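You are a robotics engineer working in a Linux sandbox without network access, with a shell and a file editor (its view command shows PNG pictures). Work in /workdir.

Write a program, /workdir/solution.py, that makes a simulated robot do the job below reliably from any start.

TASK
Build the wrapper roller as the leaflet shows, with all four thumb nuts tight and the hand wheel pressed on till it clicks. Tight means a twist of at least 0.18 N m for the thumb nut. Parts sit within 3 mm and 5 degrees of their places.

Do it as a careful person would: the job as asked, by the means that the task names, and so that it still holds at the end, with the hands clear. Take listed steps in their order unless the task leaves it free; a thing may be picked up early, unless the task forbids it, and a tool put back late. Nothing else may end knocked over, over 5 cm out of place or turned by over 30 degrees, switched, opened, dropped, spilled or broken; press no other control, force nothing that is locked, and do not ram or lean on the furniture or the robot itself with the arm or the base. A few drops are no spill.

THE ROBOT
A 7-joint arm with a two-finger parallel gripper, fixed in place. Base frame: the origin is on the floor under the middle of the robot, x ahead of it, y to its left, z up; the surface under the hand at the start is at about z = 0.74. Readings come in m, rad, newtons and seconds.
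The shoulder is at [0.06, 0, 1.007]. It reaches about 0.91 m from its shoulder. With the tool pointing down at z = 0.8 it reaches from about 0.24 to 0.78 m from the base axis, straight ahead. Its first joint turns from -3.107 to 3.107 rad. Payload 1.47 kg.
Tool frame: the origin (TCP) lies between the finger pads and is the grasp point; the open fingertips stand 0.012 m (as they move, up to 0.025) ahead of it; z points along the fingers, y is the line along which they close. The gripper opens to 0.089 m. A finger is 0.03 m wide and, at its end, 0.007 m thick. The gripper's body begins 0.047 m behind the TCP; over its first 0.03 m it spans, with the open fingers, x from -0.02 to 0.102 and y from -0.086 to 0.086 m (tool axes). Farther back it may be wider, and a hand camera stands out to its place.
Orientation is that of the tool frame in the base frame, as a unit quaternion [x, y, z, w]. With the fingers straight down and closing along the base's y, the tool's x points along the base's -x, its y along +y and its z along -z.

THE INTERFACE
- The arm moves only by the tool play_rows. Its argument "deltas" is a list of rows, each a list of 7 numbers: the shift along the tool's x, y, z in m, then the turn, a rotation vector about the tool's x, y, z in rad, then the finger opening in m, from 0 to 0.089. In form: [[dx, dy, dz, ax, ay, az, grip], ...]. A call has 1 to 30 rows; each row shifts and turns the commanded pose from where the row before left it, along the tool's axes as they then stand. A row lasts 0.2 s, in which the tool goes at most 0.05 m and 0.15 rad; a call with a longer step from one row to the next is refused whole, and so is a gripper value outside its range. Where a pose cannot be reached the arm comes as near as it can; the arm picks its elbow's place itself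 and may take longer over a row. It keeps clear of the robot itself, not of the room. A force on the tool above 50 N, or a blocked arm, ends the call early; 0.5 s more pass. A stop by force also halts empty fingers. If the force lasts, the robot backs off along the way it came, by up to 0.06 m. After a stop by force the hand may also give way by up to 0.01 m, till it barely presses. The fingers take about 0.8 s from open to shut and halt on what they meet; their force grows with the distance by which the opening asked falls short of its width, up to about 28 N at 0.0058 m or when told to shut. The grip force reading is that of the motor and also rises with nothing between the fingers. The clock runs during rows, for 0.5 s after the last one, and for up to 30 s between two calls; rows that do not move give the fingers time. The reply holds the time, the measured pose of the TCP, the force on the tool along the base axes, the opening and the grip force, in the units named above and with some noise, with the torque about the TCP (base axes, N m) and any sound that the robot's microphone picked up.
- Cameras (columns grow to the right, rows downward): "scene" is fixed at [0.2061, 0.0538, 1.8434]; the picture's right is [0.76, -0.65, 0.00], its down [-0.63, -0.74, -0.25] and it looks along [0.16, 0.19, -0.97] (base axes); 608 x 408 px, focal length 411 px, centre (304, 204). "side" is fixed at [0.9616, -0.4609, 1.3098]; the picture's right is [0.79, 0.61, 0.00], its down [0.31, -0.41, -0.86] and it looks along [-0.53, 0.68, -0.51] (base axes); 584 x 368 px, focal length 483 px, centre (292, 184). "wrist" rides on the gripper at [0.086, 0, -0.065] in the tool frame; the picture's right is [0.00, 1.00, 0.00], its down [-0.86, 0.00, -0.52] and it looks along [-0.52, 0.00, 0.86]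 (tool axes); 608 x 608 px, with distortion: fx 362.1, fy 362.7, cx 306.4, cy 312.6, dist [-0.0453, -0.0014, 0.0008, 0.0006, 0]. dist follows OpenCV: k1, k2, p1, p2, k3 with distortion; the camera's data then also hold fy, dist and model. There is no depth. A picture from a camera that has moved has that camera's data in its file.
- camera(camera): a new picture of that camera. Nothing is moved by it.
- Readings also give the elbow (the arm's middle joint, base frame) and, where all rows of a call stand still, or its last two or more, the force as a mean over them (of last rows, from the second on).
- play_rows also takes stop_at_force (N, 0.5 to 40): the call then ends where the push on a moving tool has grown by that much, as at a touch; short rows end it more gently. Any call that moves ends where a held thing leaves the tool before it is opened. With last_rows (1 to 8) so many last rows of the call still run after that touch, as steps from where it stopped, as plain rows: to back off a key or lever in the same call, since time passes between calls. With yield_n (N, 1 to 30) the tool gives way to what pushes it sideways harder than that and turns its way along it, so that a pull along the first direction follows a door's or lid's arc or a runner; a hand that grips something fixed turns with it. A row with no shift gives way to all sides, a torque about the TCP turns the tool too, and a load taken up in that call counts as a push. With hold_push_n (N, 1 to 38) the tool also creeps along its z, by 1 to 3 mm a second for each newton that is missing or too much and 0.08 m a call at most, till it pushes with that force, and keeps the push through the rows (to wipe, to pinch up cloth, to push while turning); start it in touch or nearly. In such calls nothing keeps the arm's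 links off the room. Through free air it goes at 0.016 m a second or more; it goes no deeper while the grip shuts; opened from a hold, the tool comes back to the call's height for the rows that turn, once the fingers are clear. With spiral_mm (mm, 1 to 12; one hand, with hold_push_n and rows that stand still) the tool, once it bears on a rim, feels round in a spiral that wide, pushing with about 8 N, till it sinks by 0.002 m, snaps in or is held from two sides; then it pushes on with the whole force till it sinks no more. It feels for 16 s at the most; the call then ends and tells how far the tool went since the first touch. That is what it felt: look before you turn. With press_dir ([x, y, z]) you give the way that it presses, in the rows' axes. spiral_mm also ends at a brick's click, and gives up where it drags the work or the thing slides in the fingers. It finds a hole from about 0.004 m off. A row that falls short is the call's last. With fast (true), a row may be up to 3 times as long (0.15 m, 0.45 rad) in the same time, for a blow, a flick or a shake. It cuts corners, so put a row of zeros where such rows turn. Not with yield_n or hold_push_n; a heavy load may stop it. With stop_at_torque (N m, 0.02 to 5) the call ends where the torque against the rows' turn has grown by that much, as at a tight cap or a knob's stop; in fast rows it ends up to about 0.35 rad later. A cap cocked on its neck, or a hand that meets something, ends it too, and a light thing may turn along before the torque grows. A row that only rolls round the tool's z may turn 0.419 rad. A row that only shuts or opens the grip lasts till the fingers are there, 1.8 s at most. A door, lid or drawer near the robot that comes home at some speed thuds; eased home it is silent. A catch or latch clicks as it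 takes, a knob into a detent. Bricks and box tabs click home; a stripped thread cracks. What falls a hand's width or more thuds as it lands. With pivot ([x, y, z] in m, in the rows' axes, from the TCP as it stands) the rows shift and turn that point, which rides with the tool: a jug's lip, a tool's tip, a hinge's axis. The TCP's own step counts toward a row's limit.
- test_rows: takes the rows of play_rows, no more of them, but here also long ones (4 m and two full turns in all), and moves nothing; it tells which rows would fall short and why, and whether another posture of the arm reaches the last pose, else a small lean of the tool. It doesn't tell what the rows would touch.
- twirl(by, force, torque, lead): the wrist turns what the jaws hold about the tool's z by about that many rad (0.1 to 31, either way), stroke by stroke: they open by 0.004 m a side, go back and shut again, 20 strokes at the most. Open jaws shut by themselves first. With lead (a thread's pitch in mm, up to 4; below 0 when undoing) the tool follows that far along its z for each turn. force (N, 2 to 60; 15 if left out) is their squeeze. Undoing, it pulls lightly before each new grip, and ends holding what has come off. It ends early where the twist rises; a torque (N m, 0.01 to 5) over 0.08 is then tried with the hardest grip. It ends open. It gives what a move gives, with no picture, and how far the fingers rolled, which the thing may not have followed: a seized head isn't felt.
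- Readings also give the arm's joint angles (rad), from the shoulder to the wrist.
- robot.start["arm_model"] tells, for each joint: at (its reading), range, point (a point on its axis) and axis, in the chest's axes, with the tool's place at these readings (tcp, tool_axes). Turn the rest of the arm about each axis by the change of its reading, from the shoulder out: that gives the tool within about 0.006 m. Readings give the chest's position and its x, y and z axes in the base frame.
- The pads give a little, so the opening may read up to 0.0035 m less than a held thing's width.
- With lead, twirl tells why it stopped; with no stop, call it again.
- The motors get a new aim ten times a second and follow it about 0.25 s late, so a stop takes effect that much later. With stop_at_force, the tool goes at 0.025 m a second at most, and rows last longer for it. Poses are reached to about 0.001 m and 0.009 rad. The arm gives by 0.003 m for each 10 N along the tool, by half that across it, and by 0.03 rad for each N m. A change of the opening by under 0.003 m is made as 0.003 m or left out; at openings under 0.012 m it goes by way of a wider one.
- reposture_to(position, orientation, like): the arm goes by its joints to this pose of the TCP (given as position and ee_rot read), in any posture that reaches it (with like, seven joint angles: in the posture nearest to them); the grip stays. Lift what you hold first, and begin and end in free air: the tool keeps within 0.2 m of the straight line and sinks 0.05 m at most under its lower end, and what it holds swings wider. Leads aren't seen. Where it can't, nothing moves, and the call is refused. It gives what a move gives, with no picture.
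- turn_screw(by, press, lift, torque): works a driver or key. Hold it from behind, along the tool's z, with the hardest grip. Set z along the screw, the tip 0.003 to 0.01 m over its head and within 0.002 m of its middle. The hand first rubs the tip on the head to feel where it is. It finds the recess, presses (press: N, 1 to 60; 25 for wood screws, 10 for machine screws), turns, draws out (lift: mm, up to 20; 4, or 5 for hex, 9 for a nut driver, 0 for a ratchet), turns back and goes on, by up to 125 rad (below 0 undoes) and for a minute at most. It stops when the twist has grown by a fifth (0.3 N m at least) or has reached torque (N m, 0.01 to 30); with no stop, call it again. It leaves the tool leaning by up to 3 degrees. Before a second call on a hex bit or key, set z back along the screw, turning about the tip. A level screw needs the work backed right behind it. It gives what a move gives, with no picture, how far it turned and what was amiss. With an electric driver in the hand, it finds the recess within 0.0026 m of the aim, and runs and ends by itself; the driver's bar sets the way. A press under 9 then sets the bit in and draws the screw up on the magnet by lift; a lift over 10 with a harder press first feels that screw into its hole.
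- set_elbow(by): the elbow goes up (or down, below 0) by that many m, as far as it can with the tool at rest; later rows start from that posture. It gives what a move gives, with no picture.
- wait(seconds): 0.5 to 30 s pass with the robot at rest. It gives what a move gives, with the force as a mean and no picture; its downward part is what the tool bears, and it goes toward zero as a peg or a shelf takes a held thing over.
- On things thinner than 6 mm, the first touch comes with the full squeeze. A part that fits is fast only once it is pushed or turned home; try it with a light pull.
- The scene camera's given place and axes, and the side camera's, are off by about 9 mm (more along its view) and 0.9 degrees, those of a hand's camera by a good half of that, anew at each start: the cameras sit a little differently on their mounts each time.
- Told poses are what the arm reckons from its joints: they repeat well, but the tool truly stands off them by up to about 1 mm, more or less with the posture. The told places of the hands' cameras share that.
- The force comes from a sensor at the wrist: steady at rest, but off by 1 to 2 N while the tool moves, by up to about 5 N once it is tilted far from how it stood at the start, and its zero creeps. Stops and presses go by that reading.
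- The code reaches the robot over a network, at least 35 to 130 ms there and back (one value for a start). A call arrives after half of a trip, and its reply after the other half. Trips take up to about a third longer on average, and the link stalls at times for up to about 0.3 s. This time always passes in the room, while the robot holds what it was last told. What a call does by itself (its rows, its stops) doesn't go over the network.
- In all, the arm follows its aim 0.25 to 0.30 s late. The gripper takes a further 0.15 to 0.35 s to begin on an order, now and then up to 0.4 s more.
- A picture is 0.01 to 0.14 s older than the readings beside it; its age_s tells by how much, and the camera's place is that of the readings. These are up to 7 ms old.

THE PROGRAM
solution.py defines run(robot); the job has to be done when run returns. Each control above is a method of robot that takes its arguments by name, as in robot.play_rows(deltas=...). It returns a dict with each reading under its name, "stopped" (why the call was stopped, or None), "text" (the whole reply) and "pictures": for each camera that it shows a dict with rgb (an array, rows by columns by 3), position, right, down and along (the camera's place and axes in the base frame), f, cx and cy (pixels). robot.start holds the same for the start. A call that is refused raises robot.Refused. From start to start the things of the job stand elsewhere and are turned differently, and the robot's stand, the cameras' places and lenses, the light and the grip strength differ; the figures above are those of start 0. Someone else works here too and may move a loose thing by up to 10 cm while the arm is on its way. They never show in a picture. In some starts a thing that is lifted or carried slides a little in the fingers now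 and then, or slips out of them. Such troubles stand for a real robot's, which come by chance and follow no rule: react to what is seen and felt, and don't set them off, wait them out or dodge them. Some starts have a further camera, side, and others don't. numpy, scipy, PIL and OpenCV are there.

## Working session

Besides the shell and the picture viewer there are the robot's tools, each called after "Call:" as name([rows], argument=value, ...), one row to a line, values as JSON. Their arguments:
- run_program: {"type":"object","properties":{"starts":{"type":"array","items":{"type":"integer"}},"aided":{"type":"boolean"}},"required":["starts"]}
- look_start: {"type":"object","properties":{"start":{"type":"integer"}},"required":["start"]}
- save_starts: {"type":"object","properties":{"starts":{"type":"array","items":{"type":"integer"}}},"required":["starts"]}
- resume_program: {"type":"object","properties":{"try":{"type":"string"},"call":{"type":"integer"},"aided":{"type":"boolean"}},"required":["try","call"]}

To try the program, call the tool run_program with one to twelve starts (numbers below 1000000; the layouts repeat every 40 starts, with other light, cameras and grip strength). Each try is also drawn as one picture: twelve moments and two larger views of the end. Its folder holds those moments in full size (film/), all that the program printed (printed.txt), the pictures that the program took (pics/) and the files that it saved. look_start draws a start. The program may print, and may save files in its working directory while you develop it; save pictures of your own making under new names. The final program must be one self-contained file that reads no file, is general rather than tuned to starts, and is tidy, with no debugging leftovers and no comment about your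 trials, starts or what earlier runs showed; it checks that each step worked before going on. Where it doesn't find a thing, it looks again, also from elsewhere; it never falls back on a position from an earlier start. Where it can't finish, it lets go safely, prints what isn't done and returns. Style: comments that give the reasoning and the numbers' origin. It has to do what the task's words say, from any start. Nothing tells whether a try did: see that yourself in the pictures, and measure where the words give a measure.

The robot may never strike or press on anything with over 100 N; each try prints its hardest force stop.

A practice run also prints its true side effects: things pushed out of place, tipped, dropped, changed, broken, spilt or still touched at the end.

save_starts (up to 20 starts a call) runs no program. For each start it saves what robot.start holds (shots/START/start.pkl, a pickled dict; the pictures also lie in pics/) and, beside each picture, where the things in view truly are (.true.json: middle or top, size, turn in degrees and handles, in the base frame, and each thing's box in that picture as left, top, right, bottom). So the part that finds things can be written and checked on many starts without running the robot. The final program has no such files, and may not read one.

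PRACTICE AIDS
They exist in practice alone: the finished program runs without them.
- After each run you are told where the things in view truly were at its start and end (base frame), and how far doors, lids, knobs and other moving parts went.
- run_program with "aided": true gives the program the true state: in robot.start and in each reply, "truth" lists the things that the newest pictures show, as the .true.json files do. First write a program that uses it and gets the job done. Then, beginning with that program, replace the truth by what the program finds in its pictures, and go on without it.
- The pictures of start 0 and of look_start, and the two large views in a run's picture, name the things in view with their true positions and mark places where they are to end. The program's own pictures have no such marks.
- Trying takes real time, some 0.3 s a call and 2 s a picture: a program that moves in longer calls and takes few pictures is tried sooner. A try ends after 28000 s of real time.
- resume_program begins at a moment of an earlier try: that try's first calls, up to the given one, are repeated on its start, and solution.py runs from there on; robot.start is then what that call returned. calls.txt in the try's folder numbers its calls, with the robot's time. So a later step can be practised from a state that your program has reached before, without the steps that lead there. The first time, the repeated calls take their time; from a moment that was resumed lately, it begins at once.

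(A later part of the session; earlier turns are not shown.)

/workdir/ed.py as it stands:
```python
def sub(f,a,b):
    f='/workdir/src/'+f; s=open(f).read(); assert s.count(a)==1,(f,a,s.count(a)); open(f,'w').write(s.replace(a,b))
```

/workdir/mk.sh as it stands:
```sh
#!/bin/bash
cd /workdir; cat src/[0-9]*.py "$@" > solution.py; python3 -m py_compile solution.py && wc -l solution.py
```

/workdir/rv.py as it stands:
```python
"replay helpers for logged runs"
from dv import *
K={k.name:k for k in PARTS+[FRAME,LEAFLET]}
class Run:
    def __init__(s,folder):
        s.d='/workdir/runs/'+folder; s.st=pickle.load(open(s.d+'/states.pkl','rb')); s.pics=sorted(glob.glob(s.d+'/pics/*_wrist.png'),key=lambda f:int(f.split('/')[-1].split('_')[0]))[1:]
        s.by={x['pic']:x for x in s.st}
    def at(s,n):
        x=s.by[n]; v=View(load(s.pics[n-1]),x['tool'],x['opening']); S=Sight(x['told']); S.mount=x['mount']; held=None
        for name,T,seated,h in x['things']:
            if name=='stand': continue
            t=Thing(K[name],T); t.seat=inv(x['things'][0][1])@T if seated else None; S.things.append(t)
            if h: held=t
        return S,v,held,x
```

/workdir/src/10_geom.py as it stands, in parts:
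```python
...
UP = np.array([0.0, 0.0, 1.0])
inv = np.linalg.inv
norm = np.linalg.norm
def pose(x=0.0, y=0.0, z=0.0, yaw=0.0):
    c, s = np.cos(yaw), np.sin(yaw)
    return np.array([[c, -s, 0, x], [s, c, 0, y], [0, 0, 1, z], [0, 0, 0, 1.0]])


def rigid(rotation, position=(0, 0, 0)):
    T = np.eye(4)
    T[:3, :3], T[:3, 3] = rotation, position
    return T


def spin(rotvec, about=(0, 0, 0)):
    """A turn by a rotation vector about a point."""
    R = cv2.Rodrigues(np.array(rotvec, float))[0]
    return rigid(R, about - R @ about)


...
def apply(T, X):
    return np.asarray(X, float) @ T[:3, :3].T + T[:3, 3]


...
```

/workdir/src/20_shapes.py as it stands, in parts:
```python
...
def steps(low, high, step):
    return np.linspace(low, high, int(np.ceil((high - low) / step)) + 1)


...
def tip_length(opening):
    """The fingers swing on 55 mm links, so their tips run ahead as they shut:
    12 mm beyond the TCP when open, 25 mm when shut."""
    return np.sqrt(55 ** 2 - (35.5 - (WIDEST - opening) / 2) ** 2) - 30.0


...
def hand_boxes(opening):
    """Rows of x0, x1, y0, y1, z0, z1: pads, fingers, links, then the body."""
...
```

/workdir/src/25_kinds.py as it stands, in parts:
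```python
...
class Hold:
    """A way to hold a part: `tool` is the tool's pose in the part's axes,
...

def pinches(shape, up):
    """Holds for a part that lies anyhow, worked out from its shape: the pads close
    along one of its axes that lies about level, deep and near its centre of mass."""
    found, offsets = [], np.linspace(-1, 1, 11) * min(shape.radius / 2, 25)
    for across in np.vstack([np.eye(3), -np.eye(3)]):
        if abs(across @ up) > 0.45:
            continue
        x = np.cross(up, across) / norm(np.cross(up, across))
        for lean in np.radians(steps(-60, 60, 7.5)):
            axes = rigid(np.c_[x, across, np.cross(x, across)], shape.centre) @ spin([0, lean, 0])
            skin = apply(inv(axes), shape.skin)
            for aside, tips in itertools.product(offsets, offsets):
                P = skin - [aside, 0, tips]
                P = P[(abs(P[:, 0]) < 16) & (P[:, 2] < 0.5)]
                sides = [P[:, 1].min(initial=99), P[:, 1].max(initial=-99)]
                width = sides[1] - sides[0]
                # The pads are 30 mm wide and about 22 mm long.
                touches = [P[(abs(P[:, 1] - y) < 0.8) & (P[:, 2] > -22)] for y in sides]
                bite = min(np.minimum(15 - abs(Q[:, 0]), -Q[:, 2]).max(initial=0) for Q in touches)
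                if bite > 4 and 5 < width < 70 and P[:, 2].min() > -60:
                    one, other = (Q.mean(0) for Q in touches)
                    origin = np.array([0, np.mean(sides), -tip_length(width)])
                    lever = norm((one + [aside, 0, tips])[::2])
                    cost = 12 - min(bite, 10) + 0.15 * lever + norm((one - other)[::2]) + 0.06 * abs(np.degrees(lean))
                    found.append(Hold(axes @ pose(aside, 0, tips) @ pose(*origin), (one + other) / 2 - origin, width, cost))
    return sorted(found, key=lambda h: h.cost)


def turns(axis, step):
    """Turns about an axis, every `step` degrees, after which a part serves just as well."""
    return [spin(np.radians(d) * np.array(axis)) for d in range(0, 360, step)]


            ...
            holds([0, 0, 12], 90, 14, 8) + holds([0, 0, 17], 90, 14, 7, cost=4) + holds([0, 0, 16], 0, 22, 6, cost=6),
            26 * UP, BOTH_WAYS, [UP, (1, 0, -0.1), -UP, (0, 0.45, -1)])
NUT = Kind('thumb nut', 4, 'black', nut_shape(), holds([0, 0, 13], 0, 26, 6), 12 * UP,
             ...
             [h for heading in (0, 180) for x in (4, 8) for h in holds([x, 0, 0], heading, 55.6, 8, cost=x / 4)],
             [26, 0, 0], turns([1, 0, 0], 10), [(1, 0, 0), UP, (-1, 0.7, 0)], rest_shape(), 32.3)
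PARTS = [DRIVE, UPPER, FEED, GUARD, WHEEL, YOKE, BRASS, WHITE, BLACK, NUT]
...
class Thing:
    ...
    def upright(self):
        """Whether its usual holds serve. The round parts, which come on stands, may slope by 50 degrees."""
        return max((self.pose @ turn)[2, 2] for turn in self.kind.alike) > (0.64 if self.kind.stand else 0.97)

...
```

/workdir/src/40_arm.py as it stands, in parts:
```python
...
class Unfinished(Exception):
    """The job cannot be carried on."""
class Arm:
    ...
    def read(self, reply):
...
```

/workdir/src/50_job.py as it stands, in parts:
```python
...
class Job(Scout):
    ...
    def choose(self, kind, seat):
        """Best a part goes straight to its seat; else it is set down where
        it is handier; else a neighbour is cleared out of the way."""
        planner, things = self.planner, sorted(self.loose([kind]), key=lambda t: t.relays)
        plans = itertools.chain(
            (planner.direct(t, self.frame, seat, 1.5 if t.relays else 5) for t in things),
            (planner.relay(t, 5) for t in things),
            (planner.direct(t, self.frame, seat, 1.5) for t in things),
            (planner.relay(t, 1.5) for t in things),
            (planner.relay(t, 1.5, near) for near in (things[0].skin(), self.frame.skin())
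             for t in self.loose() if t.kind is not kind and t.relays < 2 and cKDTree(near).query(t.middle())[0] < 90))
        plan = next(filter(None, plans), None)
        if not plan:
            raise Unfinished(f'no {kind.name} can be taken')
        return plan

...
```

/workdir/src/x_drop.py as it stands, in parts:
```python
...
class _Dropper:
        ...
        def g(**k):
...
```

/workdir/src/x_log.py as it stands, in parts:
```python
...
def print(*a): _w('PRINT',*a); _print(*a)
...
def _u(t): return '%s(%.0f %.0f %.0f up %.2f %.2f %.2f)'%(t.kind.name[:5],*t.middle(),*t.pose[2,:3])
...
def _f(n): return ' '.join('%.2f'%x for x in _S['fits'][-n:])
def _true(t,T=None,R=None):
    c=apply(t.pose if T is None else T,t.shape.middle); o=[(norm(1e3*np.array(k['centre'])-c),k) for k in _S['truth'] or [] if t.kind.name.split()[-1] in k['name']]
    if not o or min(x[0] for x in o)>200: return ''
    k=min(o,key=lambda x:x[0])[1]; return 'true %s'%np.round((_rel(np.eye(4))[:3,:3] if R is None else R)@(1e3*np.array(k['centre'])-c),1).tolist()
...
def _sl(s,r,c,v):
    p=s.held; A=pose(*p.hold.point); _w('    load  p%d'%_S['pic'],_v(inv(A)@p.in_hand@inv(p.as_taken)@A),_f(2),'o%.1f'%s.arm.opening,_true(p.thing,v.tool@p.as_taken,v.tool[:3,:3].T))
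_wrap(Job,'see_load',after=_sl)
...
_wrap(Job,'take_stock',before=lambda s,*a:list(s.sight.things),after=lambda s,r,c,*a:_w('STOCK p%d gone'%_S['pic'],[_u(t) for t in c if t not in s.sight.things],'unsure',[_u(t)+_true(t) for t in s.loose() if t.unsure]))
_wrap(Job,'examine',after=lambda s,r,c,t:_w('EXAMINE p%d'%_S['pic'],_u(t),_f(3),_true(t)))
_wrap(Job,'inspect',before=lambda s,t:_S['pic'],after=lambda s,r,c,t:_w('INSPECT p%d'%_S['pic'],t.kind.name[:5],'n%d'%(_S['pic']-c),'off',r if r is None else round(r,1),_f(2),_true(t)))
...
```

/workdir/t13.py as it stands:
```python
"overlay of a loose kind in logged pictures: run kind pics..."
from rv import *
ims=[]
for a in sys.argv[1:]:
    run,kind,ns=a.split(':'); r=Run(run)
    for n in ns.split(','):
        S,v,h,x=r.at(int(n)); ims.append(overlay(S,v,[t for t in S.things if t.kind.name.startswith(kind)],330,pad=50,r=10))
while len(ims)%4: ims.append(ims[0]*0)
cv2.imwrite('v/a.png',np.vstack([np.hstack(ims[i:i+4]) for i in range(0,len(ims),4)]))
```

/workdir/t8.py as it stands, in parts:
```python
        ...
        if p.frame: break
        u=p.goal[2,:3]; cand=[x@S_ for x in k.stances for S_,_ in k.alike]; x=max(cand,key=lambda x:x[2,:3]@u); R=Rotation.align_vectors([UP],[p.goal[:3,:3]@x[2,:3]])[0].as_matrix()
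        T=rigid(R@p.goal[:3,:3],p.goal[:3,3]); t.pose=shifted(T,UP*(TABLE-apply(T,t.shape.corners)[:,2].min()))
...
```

```bash
cd /workdir; export OMP_NUM_THREADS=1 OPENBLAS_NUM_THREADS=1; sed -i 's/for S_,_ in k.alike/for S_ in k.alike/' t8.py; python t8.py 1 brass white guard wheel > v/o1 2>&1 & python t8.py 2 black yoke nut feed > v/o2 2>&1; wait; cat v/o1 v/o2 | sed 's/-0\.0/0/g; s/\.0//g; s/, / /g' | cut -c1-230
```

```text
brass bearing [1 0 0] s4 2s  R w32 c4.7 23>53 up[0.2 0 1]; D w21 c0 0>0 up[0 0 1];
brass bearing [0 1 0] s0 5s  R w21 c2 0>0 up[0 1 0]; R w21 c6.2 60>16 up[0 0.2 1]; D w21 c0 0>0 up[0 0 1];
brass bearing [0 0 -1] s2 5s  R w21 c5 38>38 up[0 -1 -0.2]; R w21 c5.5 45>31 up[0 -0.2 1]; D w21 c0 0>0 up[0 0 1];
white bearing [1 0 0] s2 2s  R w32 c6 45>31 up[0.2 0 1]; D w21 c0 0>0 up[0 0 1];
white bearing [0 1 0] s5 2s  R w21 c4.8 38>38 up[0 0.2 -1]; D w21 c0 0>0 up[0 0 -1];
gear guard [-1 0 0] s7 1s  R w46 c12.1 30>60 up[0 0 1]; D w46 c0 0>0 up[0 0 1];
gear guard [1 0 -0.2] s7 1s  R w46 c6.2 60>30 up[0.2 0 1]; D w46 c0 0>0 up[0 0 1];
gear guard [0 1 0] s1 1s  R w11 c3.9 30>46 up[0 0.2 1]; D w46 c0 0>0 up[0 0 1];
gear guard [0 -1 0] s8 1s  R w11 c3.4 23>53 up[0 -0.2 1]; D w46 c0 0>0 up[0 0 1];
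gear guard [0 0 -1] s8 4s  R w46 c4.2 30>46 up[-1 0 -0.2]; R w46 c8.6 60>30 up[0 0 1]; D w46 c0 0>0 up[0 0 1];
hand wheel [1 0 0] s0 4s  D w56 c4.8 45>45 up[0 -0.9 0.5];
hand wheel [0 0 1] s4 2s  D w56 c2.4 12>12 up[0 0 1];
hand wheel [-0.8 0.6 0] s6 7s  R w56 c2.1 0>0 up[-0.8 0.6 0]; R w56 c2.1 0>0 up[-0.8 0.6 0]; R w56 c2.1 0>0 up[-0.8 0.6 0]; R w56 c2.1 0>0 up[-0.8 0.6 0]; R w56 c2.1 0>0 up[-0.8 0.6 0];
black bearing [1 0 0] s7 2s  R w32 c4.2 15>61 up[0.2 0 1]; D w21 c0 0>0 up[0 0 1];
black bearing [0 1 0] s3 2s  R w21 c6.1 60>16 up[0 0.2 1]; D w21 c0 0>0 up[0 0 1];
black bearing [0 0 -1] s3 6s  R w21 c3.4 15>61 up[0 -1 -0.2]; R w21 c6.1 60>16 up[0 -0.2 1]; D w21 c0 0>0 up[0 0 1];
yoke [1 0 -0.1] s8 3s  R w20 c2.4 6>6 up[1 0 -0.1]; R w22 c10.3 60>21 up[0.2 0 1]; D w14 c0 0>0 up[0 0 1];
yoke [0 0 -1] s5 10s  R w14 c2 0>24 up[0 -0.4 -0.9]; R w14 c3.4 26>26 up[0 -0.4 -0.9]; R w14 c3.4 26>26 up[0 -0.4 -0.9]; R w14 c3.4 26>26 up[0 -0.4 -0.9]; R w14 c3.4 26>26 up[0 -0.4 -0.9];
yoke [0 0.4 -0.9] s2 9s  R w14 c2.2 0>0 up[0 0.4 -0.9]; R w14 c2.2 0>0 up[0 0.4 -0.9]; R w14 c2.2 0>0 up[0 0.4 -0.9]; R w14 c2.2 0>0 up[0 0.4 -0.9]; R w14 c2.2 0>0 up[0 0.4 -0.9];
thumb nut [1 0 0] s6 1s  R w26 c3.7 15>61 up[0.2 0 1]; D w26 c0 0>0 up[0 0 1];
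thumb nut [0.7 0 0.7] s8 1s  R w26 c3.3 15>30 up[0 0 1]; D w26 c0 0>0 up[0 0 1];
thumb nut [0 0 -1] s8 5s  R w26 c10.6 45>31 up[0 -1 -0.2]; R w26 c3.7 15>61 up[0 -0.2 1]; D w26 c0 0>0 up[0 0 1];
feed table [0 1 0.2] s3 9s  R w58 c3 10>10 up[0 1 0.2]; R w58 c3 10>10 up[0 1 0.2]; R w58 c3 10>10 up[0 1 0.2]; R w58 c3 10>10 up[0 1 0.2]; R w58 c3 10>10 up[0 1 0.2];
feed table [1 0 0.2] s2 4s  R w51 c7.4 45>36 up[0 0 1]; D w52 c1.4 12>12 up[0 0 1];
feed table [0 0 -1] s6 6s  R w31 c9.5 38>47 up[1 0 -0.1]; R w51 c7.9 52>28 up[0 0 1]; D w52 c1.4 12>12 up[0 0 1];
```

```bash
cd /workdir; export OMP_NUM_THREADS=1 OPENBLAS_NUM_THREADS=1; python3 - <<'EOF'
from ed import sub
sub('25_kinds.py','(-1, 0.7, 0)','(-1, 0, 0.7)')
sub('25_kinds.py','may slope by 50 degrees','may slope by 60 degrees')
sub('25_kinds.py','(0.64 if self.kind.stand','(0.5 if self.kind.stand')
s=open('src/25_kinds.py').read()
a=s.index('def pinches'); b=s.index('def turns')
s=s[:a]+'''def pinch(points):
    """The hold with fingertips at z = 0 that close along y on these points, if it is a sound one."""
    sides = points[0, 1], points[-1, 1]
    width = sides[1] - sides[0]
    # The pads are 30 mm wide and about 22 mm long.
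    touches = [points[(abs(points[:, 1] - y) < 0.8) & (points[:, 2] > -22)] for y in sides]
    bite = min(np.minimum(15 - abs(Q[:, 0]), -Q[:, 2]).max(initial=0) for Q in touches)
    if bite < 4 or not 5 < width < 76 or points[:, 2].min() < -60:
        return None
    one, other = (Q.mean(0) for Q in touches)
    tcp = np.array([0, np.mean(sides), -tip_length(width)])
    return Hold(pose(*tcp), (one + other) / 2 - tcp, width, 12 - min(bite, 10) + norm((one - other)[::2]))


def pinches(shape, up):
    """Holds for a part that lies anyhow, worked out from its shape: the pads close
    along one of its axes that lies about level, deep and near its centre of mass."""
    found, offsets = [], np.linspace(-1, 1, 11) * min(shape.radius / 2, 25)
    for across in [axis for axis in np.vstack([np.eye(3), -np.eye(3)]) if abs(axis @ up) < 0.45]:
        x, skin = np.cross(up, across) / norm(np.cross(up, across)), shape.skin[np.argsort(shape.skin @ across)]
        for lean in steps(-60, 60, 7.5):
            axes = rigid(np.c_[x, across, np.cross(x, across)], shape.centre) @ spin([0, np.radians(lean), 0])
            local = apply(inv(axes), skin)
            for aside, tips in itertools.product(offsets, offsets):
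                P = local - [aside, 0, tips]
                P = P[(abs(P[:, 0]) < 16) & (P[:, 2] < 0.5)]
                # A finger fits into a gap of 25 mm, so what it parts can be held on its own.
                pieces = np.split(P, 1 + np.flatnonzero(np.diff(P[:, 1]) > 25)) if len(P) else []
                for hold in filter(None, map(pinch, pieces)):
                    hold.tool = axes @ pose(aside, 0, tips) @ hold.tool
                    hold.cost += 0.15 * norm(apply(hold.tool, hold.point) - shape.centre) + 0.06 * abs(lean)
                    found.append(hold)
    return sorted(found, key=lambda h: h.cost)


'''+s[b:]
open('src/25_kinds.py','w').write(s)
EOF
python t8.py 1 wheel yoke guard > v/o1 2>&1 & python t8.py 2  yoke feed brass > v/o2 2>&1; wait; cat v/o1 v/o2 | sed 's/-0\.0/0/g; s/\.0//g; s/, / /g' | cut -c1-200
```

```text
hand wheel [1 0 0] s4 4s  D w56 c5.9 60>30 up[0 -0.5 -0.9];
hand wheel [0 0 1] s0 3s  D w56 c2.4 12>12 up[0 0 1];
hand wheel [-0.8 0 0.6] s2 11s  R w56 c5.3 20>36 up[0 -0.2 1]; D w56 c2.4 12>12 up[0 -0.2 1];
yoke [1 0 -0.1] s2 4s  R w20 c2.7 6>6 up[1 0 -0.1]; R w22 c10.3 60>21 up[0.2 0 1]; D w14 c0 0>0 up[0 0 1];
yoke [0 0 -1] s5 5s  R w73 c8 37>33 up[-0.9 0 -0.3]; R w22 c10.3 60>21 up[-0.2 0 1]; D w14 c0 0>0 up[0 0 1];
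yoke [0 0.4 -0.9] s7 11s  R w14 c2.2 0>0 up[0 0.4 -0.9]; R w14 c2.2 0>0 up[0 0.4 -0.9]; R w14 c2.2 0>0 up[0 0.4 -0.9]; R w14 c2.2 0>0 up[0 0.4 -0.9]; R w14 c2.2 0>0 up[0 0.4 -0.9];
gear guard [-1 0 0] s7 4s  R w46 c4.6 0>0 up[-1 0 0]; R w46 c6.9 30>60 up[0 0 1]; D w46 c0 0>0 up[0 0 1];
gear guard [1 0 -0.2] s1 4s  R w46 c2.5 0>0 up[1 0 -0.2]; R w46 c6.2 60>30 up[0.2 0 1]; D w46 c0 0>0 up[0 0 1];
gear guard [0 1 0] s8 2s  R w11 c4.7 38>38 up[0 0.2 1]; D w46 c0 0>0 up[0 0 1];
gear guard [0 -1 0] s8 1s  R w11 c5.2 45>31 up[0 -0.2 1]; D w46 c0 0>0 up[0 0 1];
gear guard [0 0 -1] s0 4s  R w46 c5.5 52>23 up[-1 0 -0.2]; R w46 c6.9 30>60 up[0 0 1]; D w46 c0 0>0 up[0 0 1];
yoke [1 0 -0.1] s7 4s  R w20 c2.7 6>6 up[1 0 -0.1]; R w22 c10.3 60>21 up[0.2 0 1]; D w14 c0 0>0 up[0 0 1];
yoke [0 0 -1] s3 4s  R w73 c4.5 15>56 up[-0.9 0 -0.3]; R w22 c10.3 60>21 up[-0.2 0 1]; D w14 c0 0>0 up[0 0 1];
yoke [0 0.4 -0.9] s3 11s  R w14 c2.2 0>0 up[0 0.4 -0.9]; R w14 c2.2 0>0 up[0 0.4 -0.9]; R w14 c2.2 0>0 up[0 0.4 -0.9]; R w14 c2.2 0>0 up[0 0.4 -0.9]; R w14 c2.2 0>0 up[0 0.4 -0.9];
feed table [0 1 0.2] s8 4s  R w24 c9.8 8>59 up[0 0.2 1]; D w52 c1.4 12>12 up[0 0 1];
feed table [1 0 0.2] s5 4s  R w51 c6.7 8>60 up[0.2 0 1]; D w52 c0 0>0 up[0 0 1];
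feed table [0 0 -1] s2 9s  R w31 c7.2 0>0 up[0 0 -1]; R w31 c10.9 60>25 up[1 0 -0.1]; R w51 c7.9 52>28 up[0 0 1]; D w52 c1.4 12>12 up[0 0 1];
brass bearing [1 0 0] s6 2s  R w32 c5.1 30>46 up[0.2 0 1]; D w21 c0 0>0 up[0 0 1];
brass bearing [0 1 0] s8 2s  R w21 c5.5 45>31 up[0 0.2 1]; D w21 c0 0>0 up[0 0 1];
brass bearing [0 0 -1] s8 6s  R w21 c5.8 52>23 up[0 -1 -0.2]; R w21 c5.5 45>31 up[0 -0.2 1]; D w21 c0 0>0 up[0 0 1];
```

```bash
cd /workdir; python3 - <<'EOF'
from ed import sub
sub('25_kinds.py',', -UP, (0, 0.45, -1)])',', -UP])')
sub('50_job.py','''        if not plan:
            raise Unfinished(f'no {kind.name} can be taken')''','''        if not plan or plan.thing.relays > 6:
            raise Unfinished(f'no {kind.name} can be taken')''')
sub('x_log.py',"_u(t),_f(3),_true(t)))","_u(t),'%.2f'%max(_S['fits'][-1:]),_true(t)))")
sub('x_log.py',"_f(2),'o%.1f'%s.arm.opening","'%.2f %.2f'%(_S['fits'][-1],r),'o%.1f'%s.arm.opening")
EOF
cat > rl.sh <<'EOF'
#!/bin/bash
# short story of a run: rl.sh folder [from-pattern]
for d in /workdir/runs/$1*; do echo "== ${d##*/}"; sed -n "/${2:-STEP drive}/,\$p" $d/log.txt | grep 'TAKE\|EXAM\|PRINT\|STOCK\|AGAIN\|Error' | grep -v 'slipped' | sed -E 's/^t *[0-9]+ c *[0-9]+ //; s/-0\.00/0/g; s/0\.00/0/g; s/1\.00/1/g; s/ up 0 0 1//g; s/ final hold w[0-9]+ c[0-3]\.[0-9] lean [0-9]+//; s/TAKE ([a-z]+) ?\([^)]*\)$/+\1/; s/ gone \[\]//; s/PRINT (Setback: )?//; s/unsure //; s/EXAMINE/EX/; s/hold //' | tr -d "'" | tr '\n' ';' | cut -c1-${W:-2500}; echo; done
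EOF
chmod +x rl.sh; ./mk.sh src/x_log.py src/x_drop.py
```

```text
1957 solution.py
```

Call:
run_program(starts=[46,49,53,54])

```text
start 46: the program ran to its end; ended at 2967 s after 1643 calls; force stops 0; side effects: none; picture: runs/029_start46/film.png
truly, at the start (base frame, m): red roller frame middle [0.434, 0.349, 0.809], turned -20.0 degrees; brass bearing middle [0.265, 0.283, 0.749], turned 87.0 degrees; brass bearing middle [0.314, 0.663, 0.749], turned 46.0 degrees; white bearing middle [0.013, 0.46, 0.755], turned 175.0 degrees; white bearing middle [0.102, 0.623, 0.755], turned -19.0 degrees; black bearing middle [0.032, 0.526, 0.754], turned 141.0 degrees; black bearing middle [0.177, 0.453, 0.754], turned -24.0 degrees; drive roller middle [0.229, 0.576, 0.761], turned -43.0 degrees; upper roller middle [0.262, 0.628, 0.761], turned -43.0 degrees; steel yoke middle [0.206, 0.339, 0.75], turned -178.0 degrees; steel yoke middle [0.302, 0.247, 0.75], turned -50.0 degrees; feed table middle [0.643, 0.237, 0.777], turned -137.0 degrees; teal gear guard middle [0.399, 0.11, 0.79], turned 40.0 degrees; thumb nut middle [0.16, 0.389, 0.749], turned 21.0 degrees; thumb nut middle [0.545, -0.02, 0.749], turned -74.0 degrees; thumb nut middle [0.612, 0.128, 0.749], turned 63.0 degrees
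truly, at the end (base frame, m): red roller frame middle [0.434, 0.348, 0.809], turned -20.0 degrees; brass bearing middle [0.52, 0.307, 0.789], turned 159.0 degrees; brass bearing middle [0.36, 0.366, 0.789], turned -20.0 degrees; white bearing middle [0.52, 0.307, 0.813], turned 160.0 degrees; white bearing middle [0.36, 0.366, 0.813], turned -20.0 degrees; black bearing middle [0.52, 0.307, 0.843], turned 160.0 degrees; black bearing middle [0.361, 0.366, 0.843], turned -20.0 degrees; drive roller middle [0.446, 0.334, 0.797], turned 69.0 degrees; upper roller middle [0.438, 0.337, 0.828], turned -110.0 degrees; steel yoke middle [0.52, 0.306, 0.868], turned 159.0 degrees; steel yoke middle [0.362, 0.366, 0.868], turned -20.0 degrees; feed table middle [0.459, 0.386, 0.791], turned 159.0 degrees; teal gear guard middle [0.335, 0.376, 0.804], turned -20.0 degrees; thumb nut middle [0.371, 0.393, 0.875], turned 28.0 degrees; thumb nut middle [0.471, 0.214, 0.749], turned -35.0 degrees; thumb nut middle [0.608, 0.125, 0.749], turned 62.0 degrees

start 49: the program ran to its end; ended at 3654 s after 1899 calls; force stops 0; side effects: roller yoke0 was dropped, not set down; roller wheel was dropped, not set down; roller idler was dropped, not set down; roller feed was dropped, not set down; roller drive was dropped, not set down; picture: runs/029_start49/film.png
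truly, at the start (base frame, m): red roller frame middle [0.576, 0.384, 0.809], turned 136.0 degrees; brass bearing middle [0.433, 0.371, 0.749], turned 154.0 degrees; brass bearing middle [0.279, 0.517, 0.749], turned 121.0 degrees; white bearing middle [0.16, 0.654, 0.755], turned -90.0 degrees; white bearing middle [0.344, 0.499, 0.755], turned 123.0 degrees; black bearing middle [0.492, 0.539, 0.754], turned -155.0 degrees; black bearing middle [0.328, 0.364, 0.754], turned 170.0 degrees; drive roller middle [0.297, 0.648, 0.761], turned -43.0 degrees; upper roller middle [0.331, 0.699, 0.761], turned -43.0 degrees; steel yoke middle [0.148, 0.724, 0.75], turned -59.0 degrees; steel yoke middle [0.251, 0.454, 0.75], turned 73.0 degrees; feed table middle [0.792, 0.204, 0.777], turned 19.0 degrees; teal gear guard middle [0.373, 0.259, 0.79], turned -121.0 degrees; thumb nut middle [0.511, 0.191, 0.749], turned 111.0 degrees; thumb nut middle [0.442, 0.59, 0.749], turned -10.0 degrees; thumb nut middle [0.423, 0.531, 0.749], turned 52.0 degrees
truly, at the end (base frame, m): red roller frame middle [0.576, 0.384, 0.809], turned 136.0 degrees; brass bearing middle [0.513, 0.456, 0.789], turned -44.0 degrees; brass bearing middle [0.636, 0.337, 0.789], turned 136.0 degrees; white bearing middle [0.636, 0.338, 0.813], turned -44.0 degrees; white bearing middle [0.513, 0.456, 0.813], turned 136.0 degrees; black bearing middle [0.513, 0.456, 0.843], turned 136.0 degrees; black bearing middle [0.636, 0.337, 0.843], turned 136.0 degrees; drive roller middle [0.57, 0.401, 0.797], turned -134.0 degrees; upper roller middle [0.576, 0.395, 0.828], turned 46.0 degrees; steel yoke middle [0.513, 0.456, 0.868], turned -44.0 degrees; steel yoke middle [0.635, 0.338, 0.868],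 turned 136.0 degrees; feed table middle [0.39, 0.497, 0.762], turned -137.0 degrees; teal gear guard middle [0.656, 0.318, 0.804], turned 137.0 degrees; thumb nut middle [0.616, 0.318, 0.875], turned 117.0 degrees; thumb nut middle [0.474, 0.283, 0.749], turned -69.0 degrees; thumb nut middle [0.655, 0.358, 0.875], turned -1.0 degrees
FAILED feed table no feed table can be taken

start 53: the program ran to its end; ended at 4634 s after 2396 calls; force stops 0; side effects: none; picture: runs/029_start53/film.png
truly, at the start (base frame, m): red roller frame middle [0.623, 0.273, 0.809], turned -46.0 degrees; brass bearing middle [0.303, 0.475, 0.749], turned 159.0 degrees; brass bearing middle [0.39, 0.363, 0.749], turned 151.0 degrees; white bearing middle [0.221, 0.327, 0.755], turned 57.0 degrees; white bearing middle [0.475, 0.198, 0.755], turned 101.0 degrees; black bearing middle [0.33, 0.316, 0.754], turned -99.0 degrees; black bearing middle [0.204, 0.414, 0.754], turned 171.0 degrees; drive roller middle [0.417, 0.489, 0.761], turned -40.0 degrees; upper roller middle [0.448, 0.542, 0.761], turned -40.0 degrees; steel yoke middle [0.629, 0.11, 0.75], turned -117.0 degrees; steel yoke middle [0.538, 0.091, 0.75], turned -5.0 degrees; feed table middle [0.766, 0.022, 0.777], turned -68.0 degrees; teal gear guard middle [0.803, 0.152, 0.79], turned 104.0 degrees; thumb nut middle [0.716, -0.084, 0.749], turned 1.0 degrees; thumb nut middle [0.489, 0.267, 0.749], turned 40.0 degrees; thumb nut middle [0.693, 0.121, 0.749], turned 67.0 degrees
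truly, at the end (base frame, m): red roller frame middle [0.624, 0.273, 0.809], turned -46.0 degrees; brass bearing middle [0.565, 0.321, 0.789], turned 134.0 degrees; brass bearing middle [0.684, 0.199, 0.789], turned 134.0 degrees; white bearing middle [0.683, 0.199, 0.813], turned -46.0 degrees; white bearing middle [0.565, 0.32, 0.813], turned 134.0 degrees; black bearing middle [0.684, 0.199, 0.843], turned -46.0 degrees; black bearing middle [0.565, 0.32, 0.843], turned 134.0 degrees; drive roller middle [0.63, 0.255, 0.797], turned 44.0 degrees; upper roller middle [0.621, 0.263, 0.828], turned -7.0 degrees; steel yoke middle [0.534, 0.119, 0.75], turned 112.0 degrees; steel yoke middle [0.566, 0.321, 0.868], turned 134.0 degrees; feed table middle [0.662, 0.296, 0.791], turned -46.0 degrees; teal gear guard middle [0.546, 0.341, 0.804], turned -45.0 degrees; thumb nut middle [0.736, -0.039, 0.749], turned -55.0 degrees; thumb nut middle [0.459, 0.239, 0.749], turned -36.0 degrees; thumb nut middle [0.585, 0.34, 0.875], turned 132.0 degrees
FAILED yoke the yoke could not be built in
FAILED hand wheel no hand wheel can be taken

start 54: the program ran to its end; ended at 3278 s after 1655 calls; force stops 0; side effects: none; picture: runs/029_start54/film.png
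truly, at the start (base frame, m): red roller frame middle [0.552, 0.316, 0.809], turned -45.0 degrees; brass bearing middle [0.24, 0.331, 0.749], turned -132.0 degrees; brass bearing middle [0.065, 0.504, 0.749], turned -64.0 degrees; white bearing middle [0.104, 0.444, 0.755], turned -119.0 degrees; white bearing middle [0.108, 0.372, 0.755], turned 116.0 degrees; black bearing middle [0.217, 0.284, 0.754], turned -64.0 degrees; black bearing middle [0.17, 0.393, 0.754], turned -49.0 degrees; drive roller middle [0.301, 0.517, 0.761], turned -45.0 degrees; upper roller middle [0.336, 0.567, 0.761], turned -45.0 degrees; steel yoke middle [0.352, 0.264, 0.75], turned -120.0 degrees; steel yoke middle [0.584, 0.12, 0.75], turned 2.0 degrees; feed table middle [0.769, 0.137, 0.777], turned 167.0 degrees; teal gear guard middle [0.446, 0.094, 0.79], turned -51.0 degrees; thumb nut middle [0.491, 0.232, 0.749], turned 107.0 degrees; thumb nut middle [0.433, 0.277, 0.749], turned -46.0 degrees; thumb nut middle [0.364, 0.355, 0.749], turned 135.0 degrees
truly, at the end (base frame, m): red roller frame middle [0.552, 0.316, 0.809], turned -45.0 degrees; brass bearing middle [0.613, 0.242, 0.789], turned 135.0 degrees; brass bearing middle [0.493, 0.363, 0.789], turned 135.0 degrees; white bearing middle [0.493, 0.362, 0.813], turned 135.0 degrees; white bearing middle [0.612, 0.242, 0.813], turned 135.0 degrees; black bearing middle [0.612, 0.242, 0.843], turned -45.0 degrees; black bearing middle [0.493, 0.362, 0.843], turned -45.0 degrees; drive roller middle [0.559, 0.296, 0.797], turned 45.0 degrees; upper roller middle [0.549, 0.305, 0.828], turned 45.0 degrees; steel yoke middle [0.493, 0.362, 0.868], turned -45.0 degrees; steel yoke middle [0.613, 0.242, 0.868],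 turned 135.0 degrees; feed table middle [0.59, 0.339, 0.791], turned -45.0 degrees; teal gear guard middle [0.474, 0.383, 0.804], turned -45.0 degrees; thumb nut middle [0.473, 0.195, 0.749], turned -124.0 degrees; thumb nut middle [0.513, 0.383, 0.875], turned -137.0 degrees; thumb nut middle [0.339, 0.373, 0.749], turned 37.0 degrees
FAILED hand wheel no hand wheel can be taken
```

```bash
cd /workdir; ./rl.sh 029_start46; ./rl.sh 029_start49 'STEP feed'; W=1500 ./rl.sh 029_start53 'STEP yoke'; ./rl.sh 029_start53 'STEP hand';  ./rl.sh 029_start54 'STEP hand'
```

```text
== 029_start46
+drive;STOCK p29 [drive(333 493 755)];EX p34 drive(333 494 757 up -0.03 -0.23 0.97) 0.72 ;+drive;+white;+white;+upper;STOCK p51 [upper(264 619 761)];EX p56 upper(264 619 761 up 0 0.79 0.62) 0.70 ;+upper;+black;the fingers missed the black bearing;STOCK p65 [black(46 624 754)];EX p70 black(46 624 754) 0.73 ;+black;+black;+gear;STOCK p83 [gear (398 108 790)];EX p88 gear (398 108 790) 0.83 ;+gear;+yoke;STOCK p97 [yoke(215 321 750 up 0 0 -1)];EX p102 yoke(215 321 750 up 0 0 -1) 0.64 ;+yoke;TAKE yoke(215 321 750 up 0 0 -1) RELAY w73 c6.6 lean 60;STOCK p111 gone [thumb(159 388 749)] [yoke(170 375 750), thumb(92 451 749)];EX p116 yoke(170 375 750) 0.65 ;+yoke;EX p125 thumb(93 451 749) 0.77 ;+thumb;STOCK p130 [thumb(470 214 749)];EX p135 thumb(470 214 749) 0.79 ;+thumb;+thumb;STOCK p145 [thumb(607 125 749)];EX p150 thumb(607 125 749) 0.83 ;+thumb;+feed;STOCK p160 [feed (722 107 777 up 0 0 -1)];EX p165 feed (722 107 777 up 0 0 -1) 0.73 ;TAKE feed (722 107 777 up 0 0 -1) RELAY w31 c9.5 lean 38;EX p172 feed (109 462 803 up -0.99 0 0.16) 0.73 ;TAKE feed (109 462 803 up -0.99 0 0.16) RELAY w51 c7.9 lean 53;EX p179 feed (100 462 777) 0.72 ;+feed;+hand;STOCK p189 [hand (656 204 753 up -0.82 0 0.57)];EX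 p194 hand (657 205 752 up -0.84 -0.27 -0.47) 0.78 ;TAKE hand (657 205 752 up -0.84 -0.27 -0.47) RELAY w56 c3.4 lean 38;EX p201 hand (656 239 768 up 0 -0.25 0.97) 0.78 ;+hand;

== 029_start49
+feed;STOCK p166 [feed (701 266 762 up 0 0.98 0.18)];EX p171 feed (702 267 767 up 0.09 0.97 0.23) 0.77 ;TAKE feed (702 267 767 up 0.09 0.97 0.23) RELAY w58 c7.2 lean 15;EX p178 feed (398 535 763 up 0 0.98 0.18) 0.73 ;TAKE feed (398 535 763 up 0 0.98 0.18) RELAY w24 c9.8 lean 8;the feed table was not at its place;STOCK p189 [];STOCK p200 [feed (390 497 762 up 0 0.98 0.18)];EX p205 feed (390 497 763 up 0 -0.98 0.18) 0.78 ;TAKE thumb(268 486 749 up 0 0 -1) RELAY w26 c10.6 lean 45;TAKE thumb(250 506 755 up 0.25 0.94 -0.24) RELAY w11 c10.8 lean 26;TAKE hand (609 171 772) RELAY w56 c3.4 lean 20;TAKE thumb(470 281 749) RELAY w26 c0.0 lean 0;FAILED feed table no feed table can be taken;EX p218 hand (352 314 763 up 1 0 0) 0.78 ;TAKE hand (352 314 763 up 1 0 0) final w56 c5.9 lean 60;STOCK p223 [thumb(473 283 749), thumb(247 506 752 up 0.66 0.41 0.63), hand (375 318 763 up 1 0 0)];EX p228 hand (375 318 763 up 1 0 0) 0.78 ;TAKE hand (375 318 763 up 1 0 0) final w56 c5.5 lean 53;a move was stopped: stopped in row 2: the force on the tool changed by as much as was asked; the commanded pose now lies on the rows line, as far along as the tool got;a move was stopped: stopped in row 3: the force on the tool changed by as much as was asked; the commanded pose now lies on the rows line, as far along as the tool got;EX p237 hand (356 325 763 up 1 0 0) 0.78 ;TAKE hand (356 325 763 up 1 0 0) final w56 c4.5 lean 38;

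== 029_start53
+yoke;a move was stopped: stopped in row 2: the force on the tool changed by as much as was asked; the commanded pose now lies on the rows line, as far along as the tool got;+yoke;a move was stopped: stopped in row 2: the force on the tool changed by as much as was asked; the commanded pose now lies on the rows line, as far along as the tool got;+yoke;a move was stopped: stopped in row 2: the force on the tool changed by as much as was asked; the commanded pose now lies on the rows line, as far along as the tool got;+yoke;a move was stopped: stopped in row 2: the force on the tool changed by as much as was asked; the commanded pose now lies on the rows line, as far along as the tool got;+yoke;a move was stopped: stopped in row 1: the force on the tool changed by as much as was asked; the commanded pose now lies on the rows line, as far along as the tool got;+yoke;a move was stopped: stopped in row 2: the force on the tool changed by as much as was asked; the commanded pose now lies on the rows line, as far along as the tool got;+yoke;a move was stopped: stopped in row 2: the force on the tool changed by as much as was asked; the commanded pose now lies on the rows line, as far along as the tool got;+yoke;a move was stopped: stopped in row 2: the force on the tool changed by as much as was asked; the commanded pose now lies on the rows line, as far along as the tool got;+yoke;a move was stopped: stopped in row 2: the force on the tool changed by as much as was asked; the comma

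== 029_start53
EX p304 hand (632 -2 773) 0.70 ;+hand;STOCK p310 [yoke(534 118 750), hand (789 260 768)];EX p313 hand (810 242 768 up 0 0.77 -0.64) 0.64 ;TAKE thumb(492 258 749) RELAY w26 c0.7 lean 6;TAKE thumb(458 238 749) RELAY w26 c0.0 lean 0;FAILED hand wheel no hand wheel can be taken;

== 029_start54
+hand;STOCK p198 [hand (667 0 753 up -0.82 0 0.57)];EX p203 hand (666 1 752 up -0.84 0.13 0.52) 0.79 ;TAKE thumb(412 375 754 up 0.03 -1 -0.03) RELAY w26 c6.3 lean 60;TAKE thumb(339 372 750 up 0.01 -0.24 0.97) RELAY w26 c2.3 lean 8;TAKE thumb(500 232 751 up 0.71 0 0.71) RELAY w26 c5.3 lean 15;TAKE thumb(473 194 749) RELAY w26 c0.0 lean 0;FAILED hand wheel no hand wheel can be taken;
```

```bash
cd /workdir; export OMP_NUM_THREADS=1 OPENBLAS_NUM_THREADS=1; grep -n -m1 -B32 -A8 'a move was stopped' runs/029_start53/log.txt | grep -v 'frame p' | cut -c1-175 | tail -26; sed -n '/TAKE yoke(215 321 750 up.*RELAY/,/STOCK/p' runs/029_start46/log.txt | cut -c1-170;  python t13.py 029_start53:hand:311,313 029_start54:hand:199,202 029_start49:feed:179,180,202,204
```

```text
128-t1127 c651 SET_DOWN
129-t1136 c656     load  p87 [-1.2 -0.1 -0.9 | -0.0 0.3 0.0] 0.65 0.65 o46.0 
130-t1136 c657     stop [-171.7, -195.4, 34.0] F[-1.2, 0.2, 0.5] T[-0.06, -0.16, 0.11] o46.0 q7 -0.0 stopped in row 7: TOUCH
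131-t1140 c657     short 0.9
132-t1176 c683 EXAMINE p92 gear (355 238 790 up 0.00 0.00 1.00) 0.81 
133-t1176 c683 TAKE gear (355 238 790 up 0.00 0.00 1.00) final hold w46 c0.0 lean 0
134-t1215 c698     aim   p93 0.84 
135-t1219 c700     shut [-170.6, -213.1, 101.0] F[-0.6, 0.3, -0.1] T[-0.07, -0.06, 0.01] o46.0 q7 -0.1 
137-t1226 c705     load  p94 [0.0 -0.1 -0.0 | 0.1 -0.1 -0.1] 0.74 0.74 o46.0 
139-t1231 c708     load  p95 [-0.0 -0.1 -0.0 | 0.1 -0.1 -0.1] 0.76 0.76 o46.0 
140-t1237 c713     stop [-109.1, 0.3, 141.6] F[-0.6, -0.3, 0.7] T[-0.1, -0.1, 0.0] o46.0 q7 -1.7 stopped in row 16: TOUCH
141-t1241 c713     short 27.5
142-t1241 c714     stop [-110.8, 1.3, 115.1] F[-0.4, 0.1, 0.9] T[-0.11, -0.07, 0.02] o46.0 q7 -1.7 the tool went since the first touch: [-0.001, 0.0013, -0.0264] | stopped in 
144-t1257 c721 INSPECT p96 gear  n1 off 0.6 0.86 0.61 
145-t1257 c721 STEP yoke
146-t1257 c721 TAKE yoke(629 110 750 up -0.00 -0.00 1.00) final hold w14 c0.0 lean 0
147-t1267 c727     stop [110.8, -99.0, 76.9] F[-0.7, -0.4, 0.6] T[0.02, -0.06, 0.04] o26.5 q7 -2.5 stopped in row 2: TOUCH
148:t1270 c727 PRINT Setback: a move was stopped: stopped in row 2: the force on the tool changed by as much as was asked; the commanded pose now lies on the row's line, as fa
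149-t1273 c729 TAKE yoke(629 110 750 up -0.00 -0.00 1.00) final hold w14 c0.0 lean 0
150-t1278 c736     stop [110.3, -99.5, 76.0] F[-0.5, -0.8, 0.4] T[-0.01, -0.04, 0.05] o26.1 q7 -2.5 stopped in row 2: TOUCH
151-t1282 c736 PRINT Setback: a move was stopped: stopped in row 2: the force on the tool changed by as much as was asked; the commanded pose now lies on the row's line, as fa
152-t1284 c738 TAKE yoke(629 110 750 up -0.00 -0.00 1.00) final hold w14 c0.0 lean 0
153-t1290 c745     stop [110.3, -98.9, 77.0] F[-0.4, -1.7, 1.1] T[0.11, -0.03, 0.04] o26.1 q7 -2.5 stopped in row 2: TOUCH
154-t1293 c745 PRINT Setback: a move was stopped: stopped in row 2: the force on the tool changed by as much as was asked; the commanded pose now lies on the row's line, as fa
155-t1296 c747 TAKE yoke(629 110 750 up -0.00 -0.00 1.00) final hold w14 c0.0 lean 0
156-t1301 c754     stop [110.4, -97.7, 77.1] F[-0.7, -1.3, 1.4] T[0.11, -0.03, 0.04] o26.1 q7 -2.5 stopped in row 2: TOUCH
t1270 c796 TAKE yoke(215 321 750 up -0.00 -0.00 -1.00) RELAY hold w73 c6.6 lean 60
t1290 c810     aim   p107 0.54 
t1294 c812     shut [-214.5, -89.5, 24.5] F[-0.3, -1.2, 1.5] T[0.15, 0.15, 0.15] o73.9 q7 2.8 
t1296 c813 SET_DOWN
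t1296 c814     stop [-227.6, -69.9, 74.1] F[-0.3, -0.9, 1.2] T[0.14, 0.09, 0.09] o0.0 q7 2.6 stopped in row 99: the held thing left the tool
t1300 c814 PRINT Setback: a part slipped out of the fingers
t1300 c814 LOSE yoke(207 346 799 up -0.16 0.06 -0.99) p107 0.54 
t1329 c835 STOCK p111 gone ['thumb(159 388 749 up -0.00 -0.00 1.00)'] unsure ['yoke(170 375 750 up 0.00 0.00 1.00)', 'thumb(92 451 749 up -0.00 0.00 1.00)']
```

View /workdir/v/a.png

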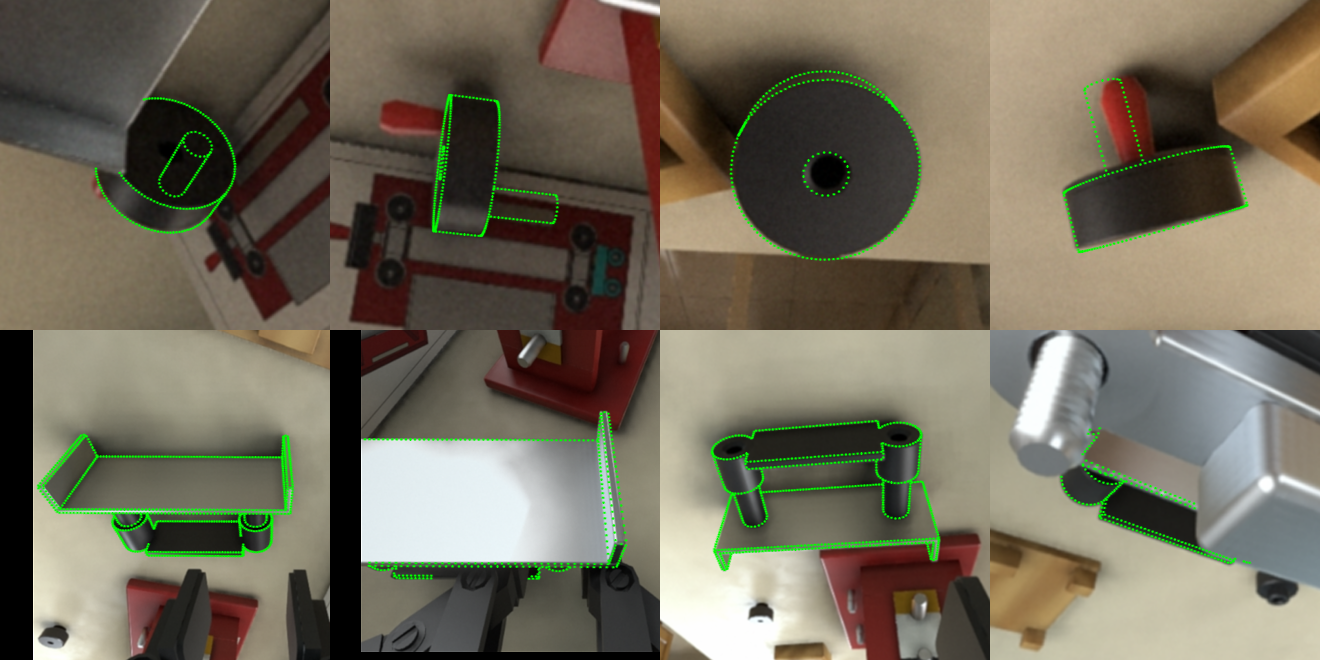

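```bash
cd /workdir; export OMP_NUM_THREADS=1 OPENBLAS_NUM_THREADS=1; ls runs/029_start53/film | tr '\n' ' '; cat > t15.py <<'EOF'
from rv import *
r=Run('029_start53'); S,v,h,x=r.at(98); F=S.things[0].pose
T=inv(F)@v.tool; print(T.round(2))
T[:3,3]=[110.5,-99,77]
for t in S.things:
    P=apply(inv(F@T),t.skin()); B=hand_boxes(26); g=np.maximum(B[:,0::2]-P[:,None],P[:,None]-B[:,1::2]).max(2); i,j=np.unravel_index(g.argmin(),g.shape)
    if g.min()<45: print(t.kind.name,g.min().round(1),P[i].round(),B[j])
cv2.imwrite('v/a.png',np.hstack([cv2.resize(v.rgb[:,:,::-1],(500,500)),cv2.resize(cv2.imread(glob.glob(r.d+'/film/04*')[0]),None,fx=500/cv2.imread(glob.glob(r.d+'/film/04*')[0]).shape[0],fy=500/cv2.imread(glob.glob(r.d+'/film/04*')[0]).shape[0])]))
EOF
python t15.py
```

```text
00_0s.png 01_71s.png 02_187s.png 03_420s.png 04_830s.png 05_1135s.png 06_1556s.png 07_2125s.png 08_2935s.png 09_3446s.png 10_4053s.png 11_4634s.png [[ -0.94  -0.34   0.   110.3 ]
 [ -0.34   0.94   0.   -99.26]
 [ -0.     0.    -1.   119.06]
 [  0.     0.     0.     1.  ]]
frame 7.8 [ -2.  62. -21.] [ -19.           19.           16.           54.         -110.          -27.14564739]
hand wheel 39.5 [-33. -74.  26.] [-16.          16.         -36.         -16.         -27.14564739 -13.14564739]
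yoke 32.6 [11. -6. 57.] [-15.          15.          13.          20.5         10.85435261  24.85435261]
white bearing 29.5 [-14.  83.   2.] [ -19.           19.           16.           54.         -110.          -27.14564739]
black bearing 29.5 [-14.  83. -12.] [ -19.           19.           16.           54.         -110.          -27.14564739]
drive roller 40.7 [ 6. 95. 11.] [ -19.           19.           16.           54.         -110.          -27.14564739]
upper roller 38.1 [ 7. 92. -9.] [ -19.           19.           16.           54.         -110.          -27.14564739]
thumb nut 34.7 [-48.  29.  60.] [-15.          15.          13.          20.5         10.85435261  24.85435261][ WARN:0@0.788] global loadsave.cpp:1063 imwrite_ Unsupported depth image for selected encoder is fallbacked to CV_8U.
```

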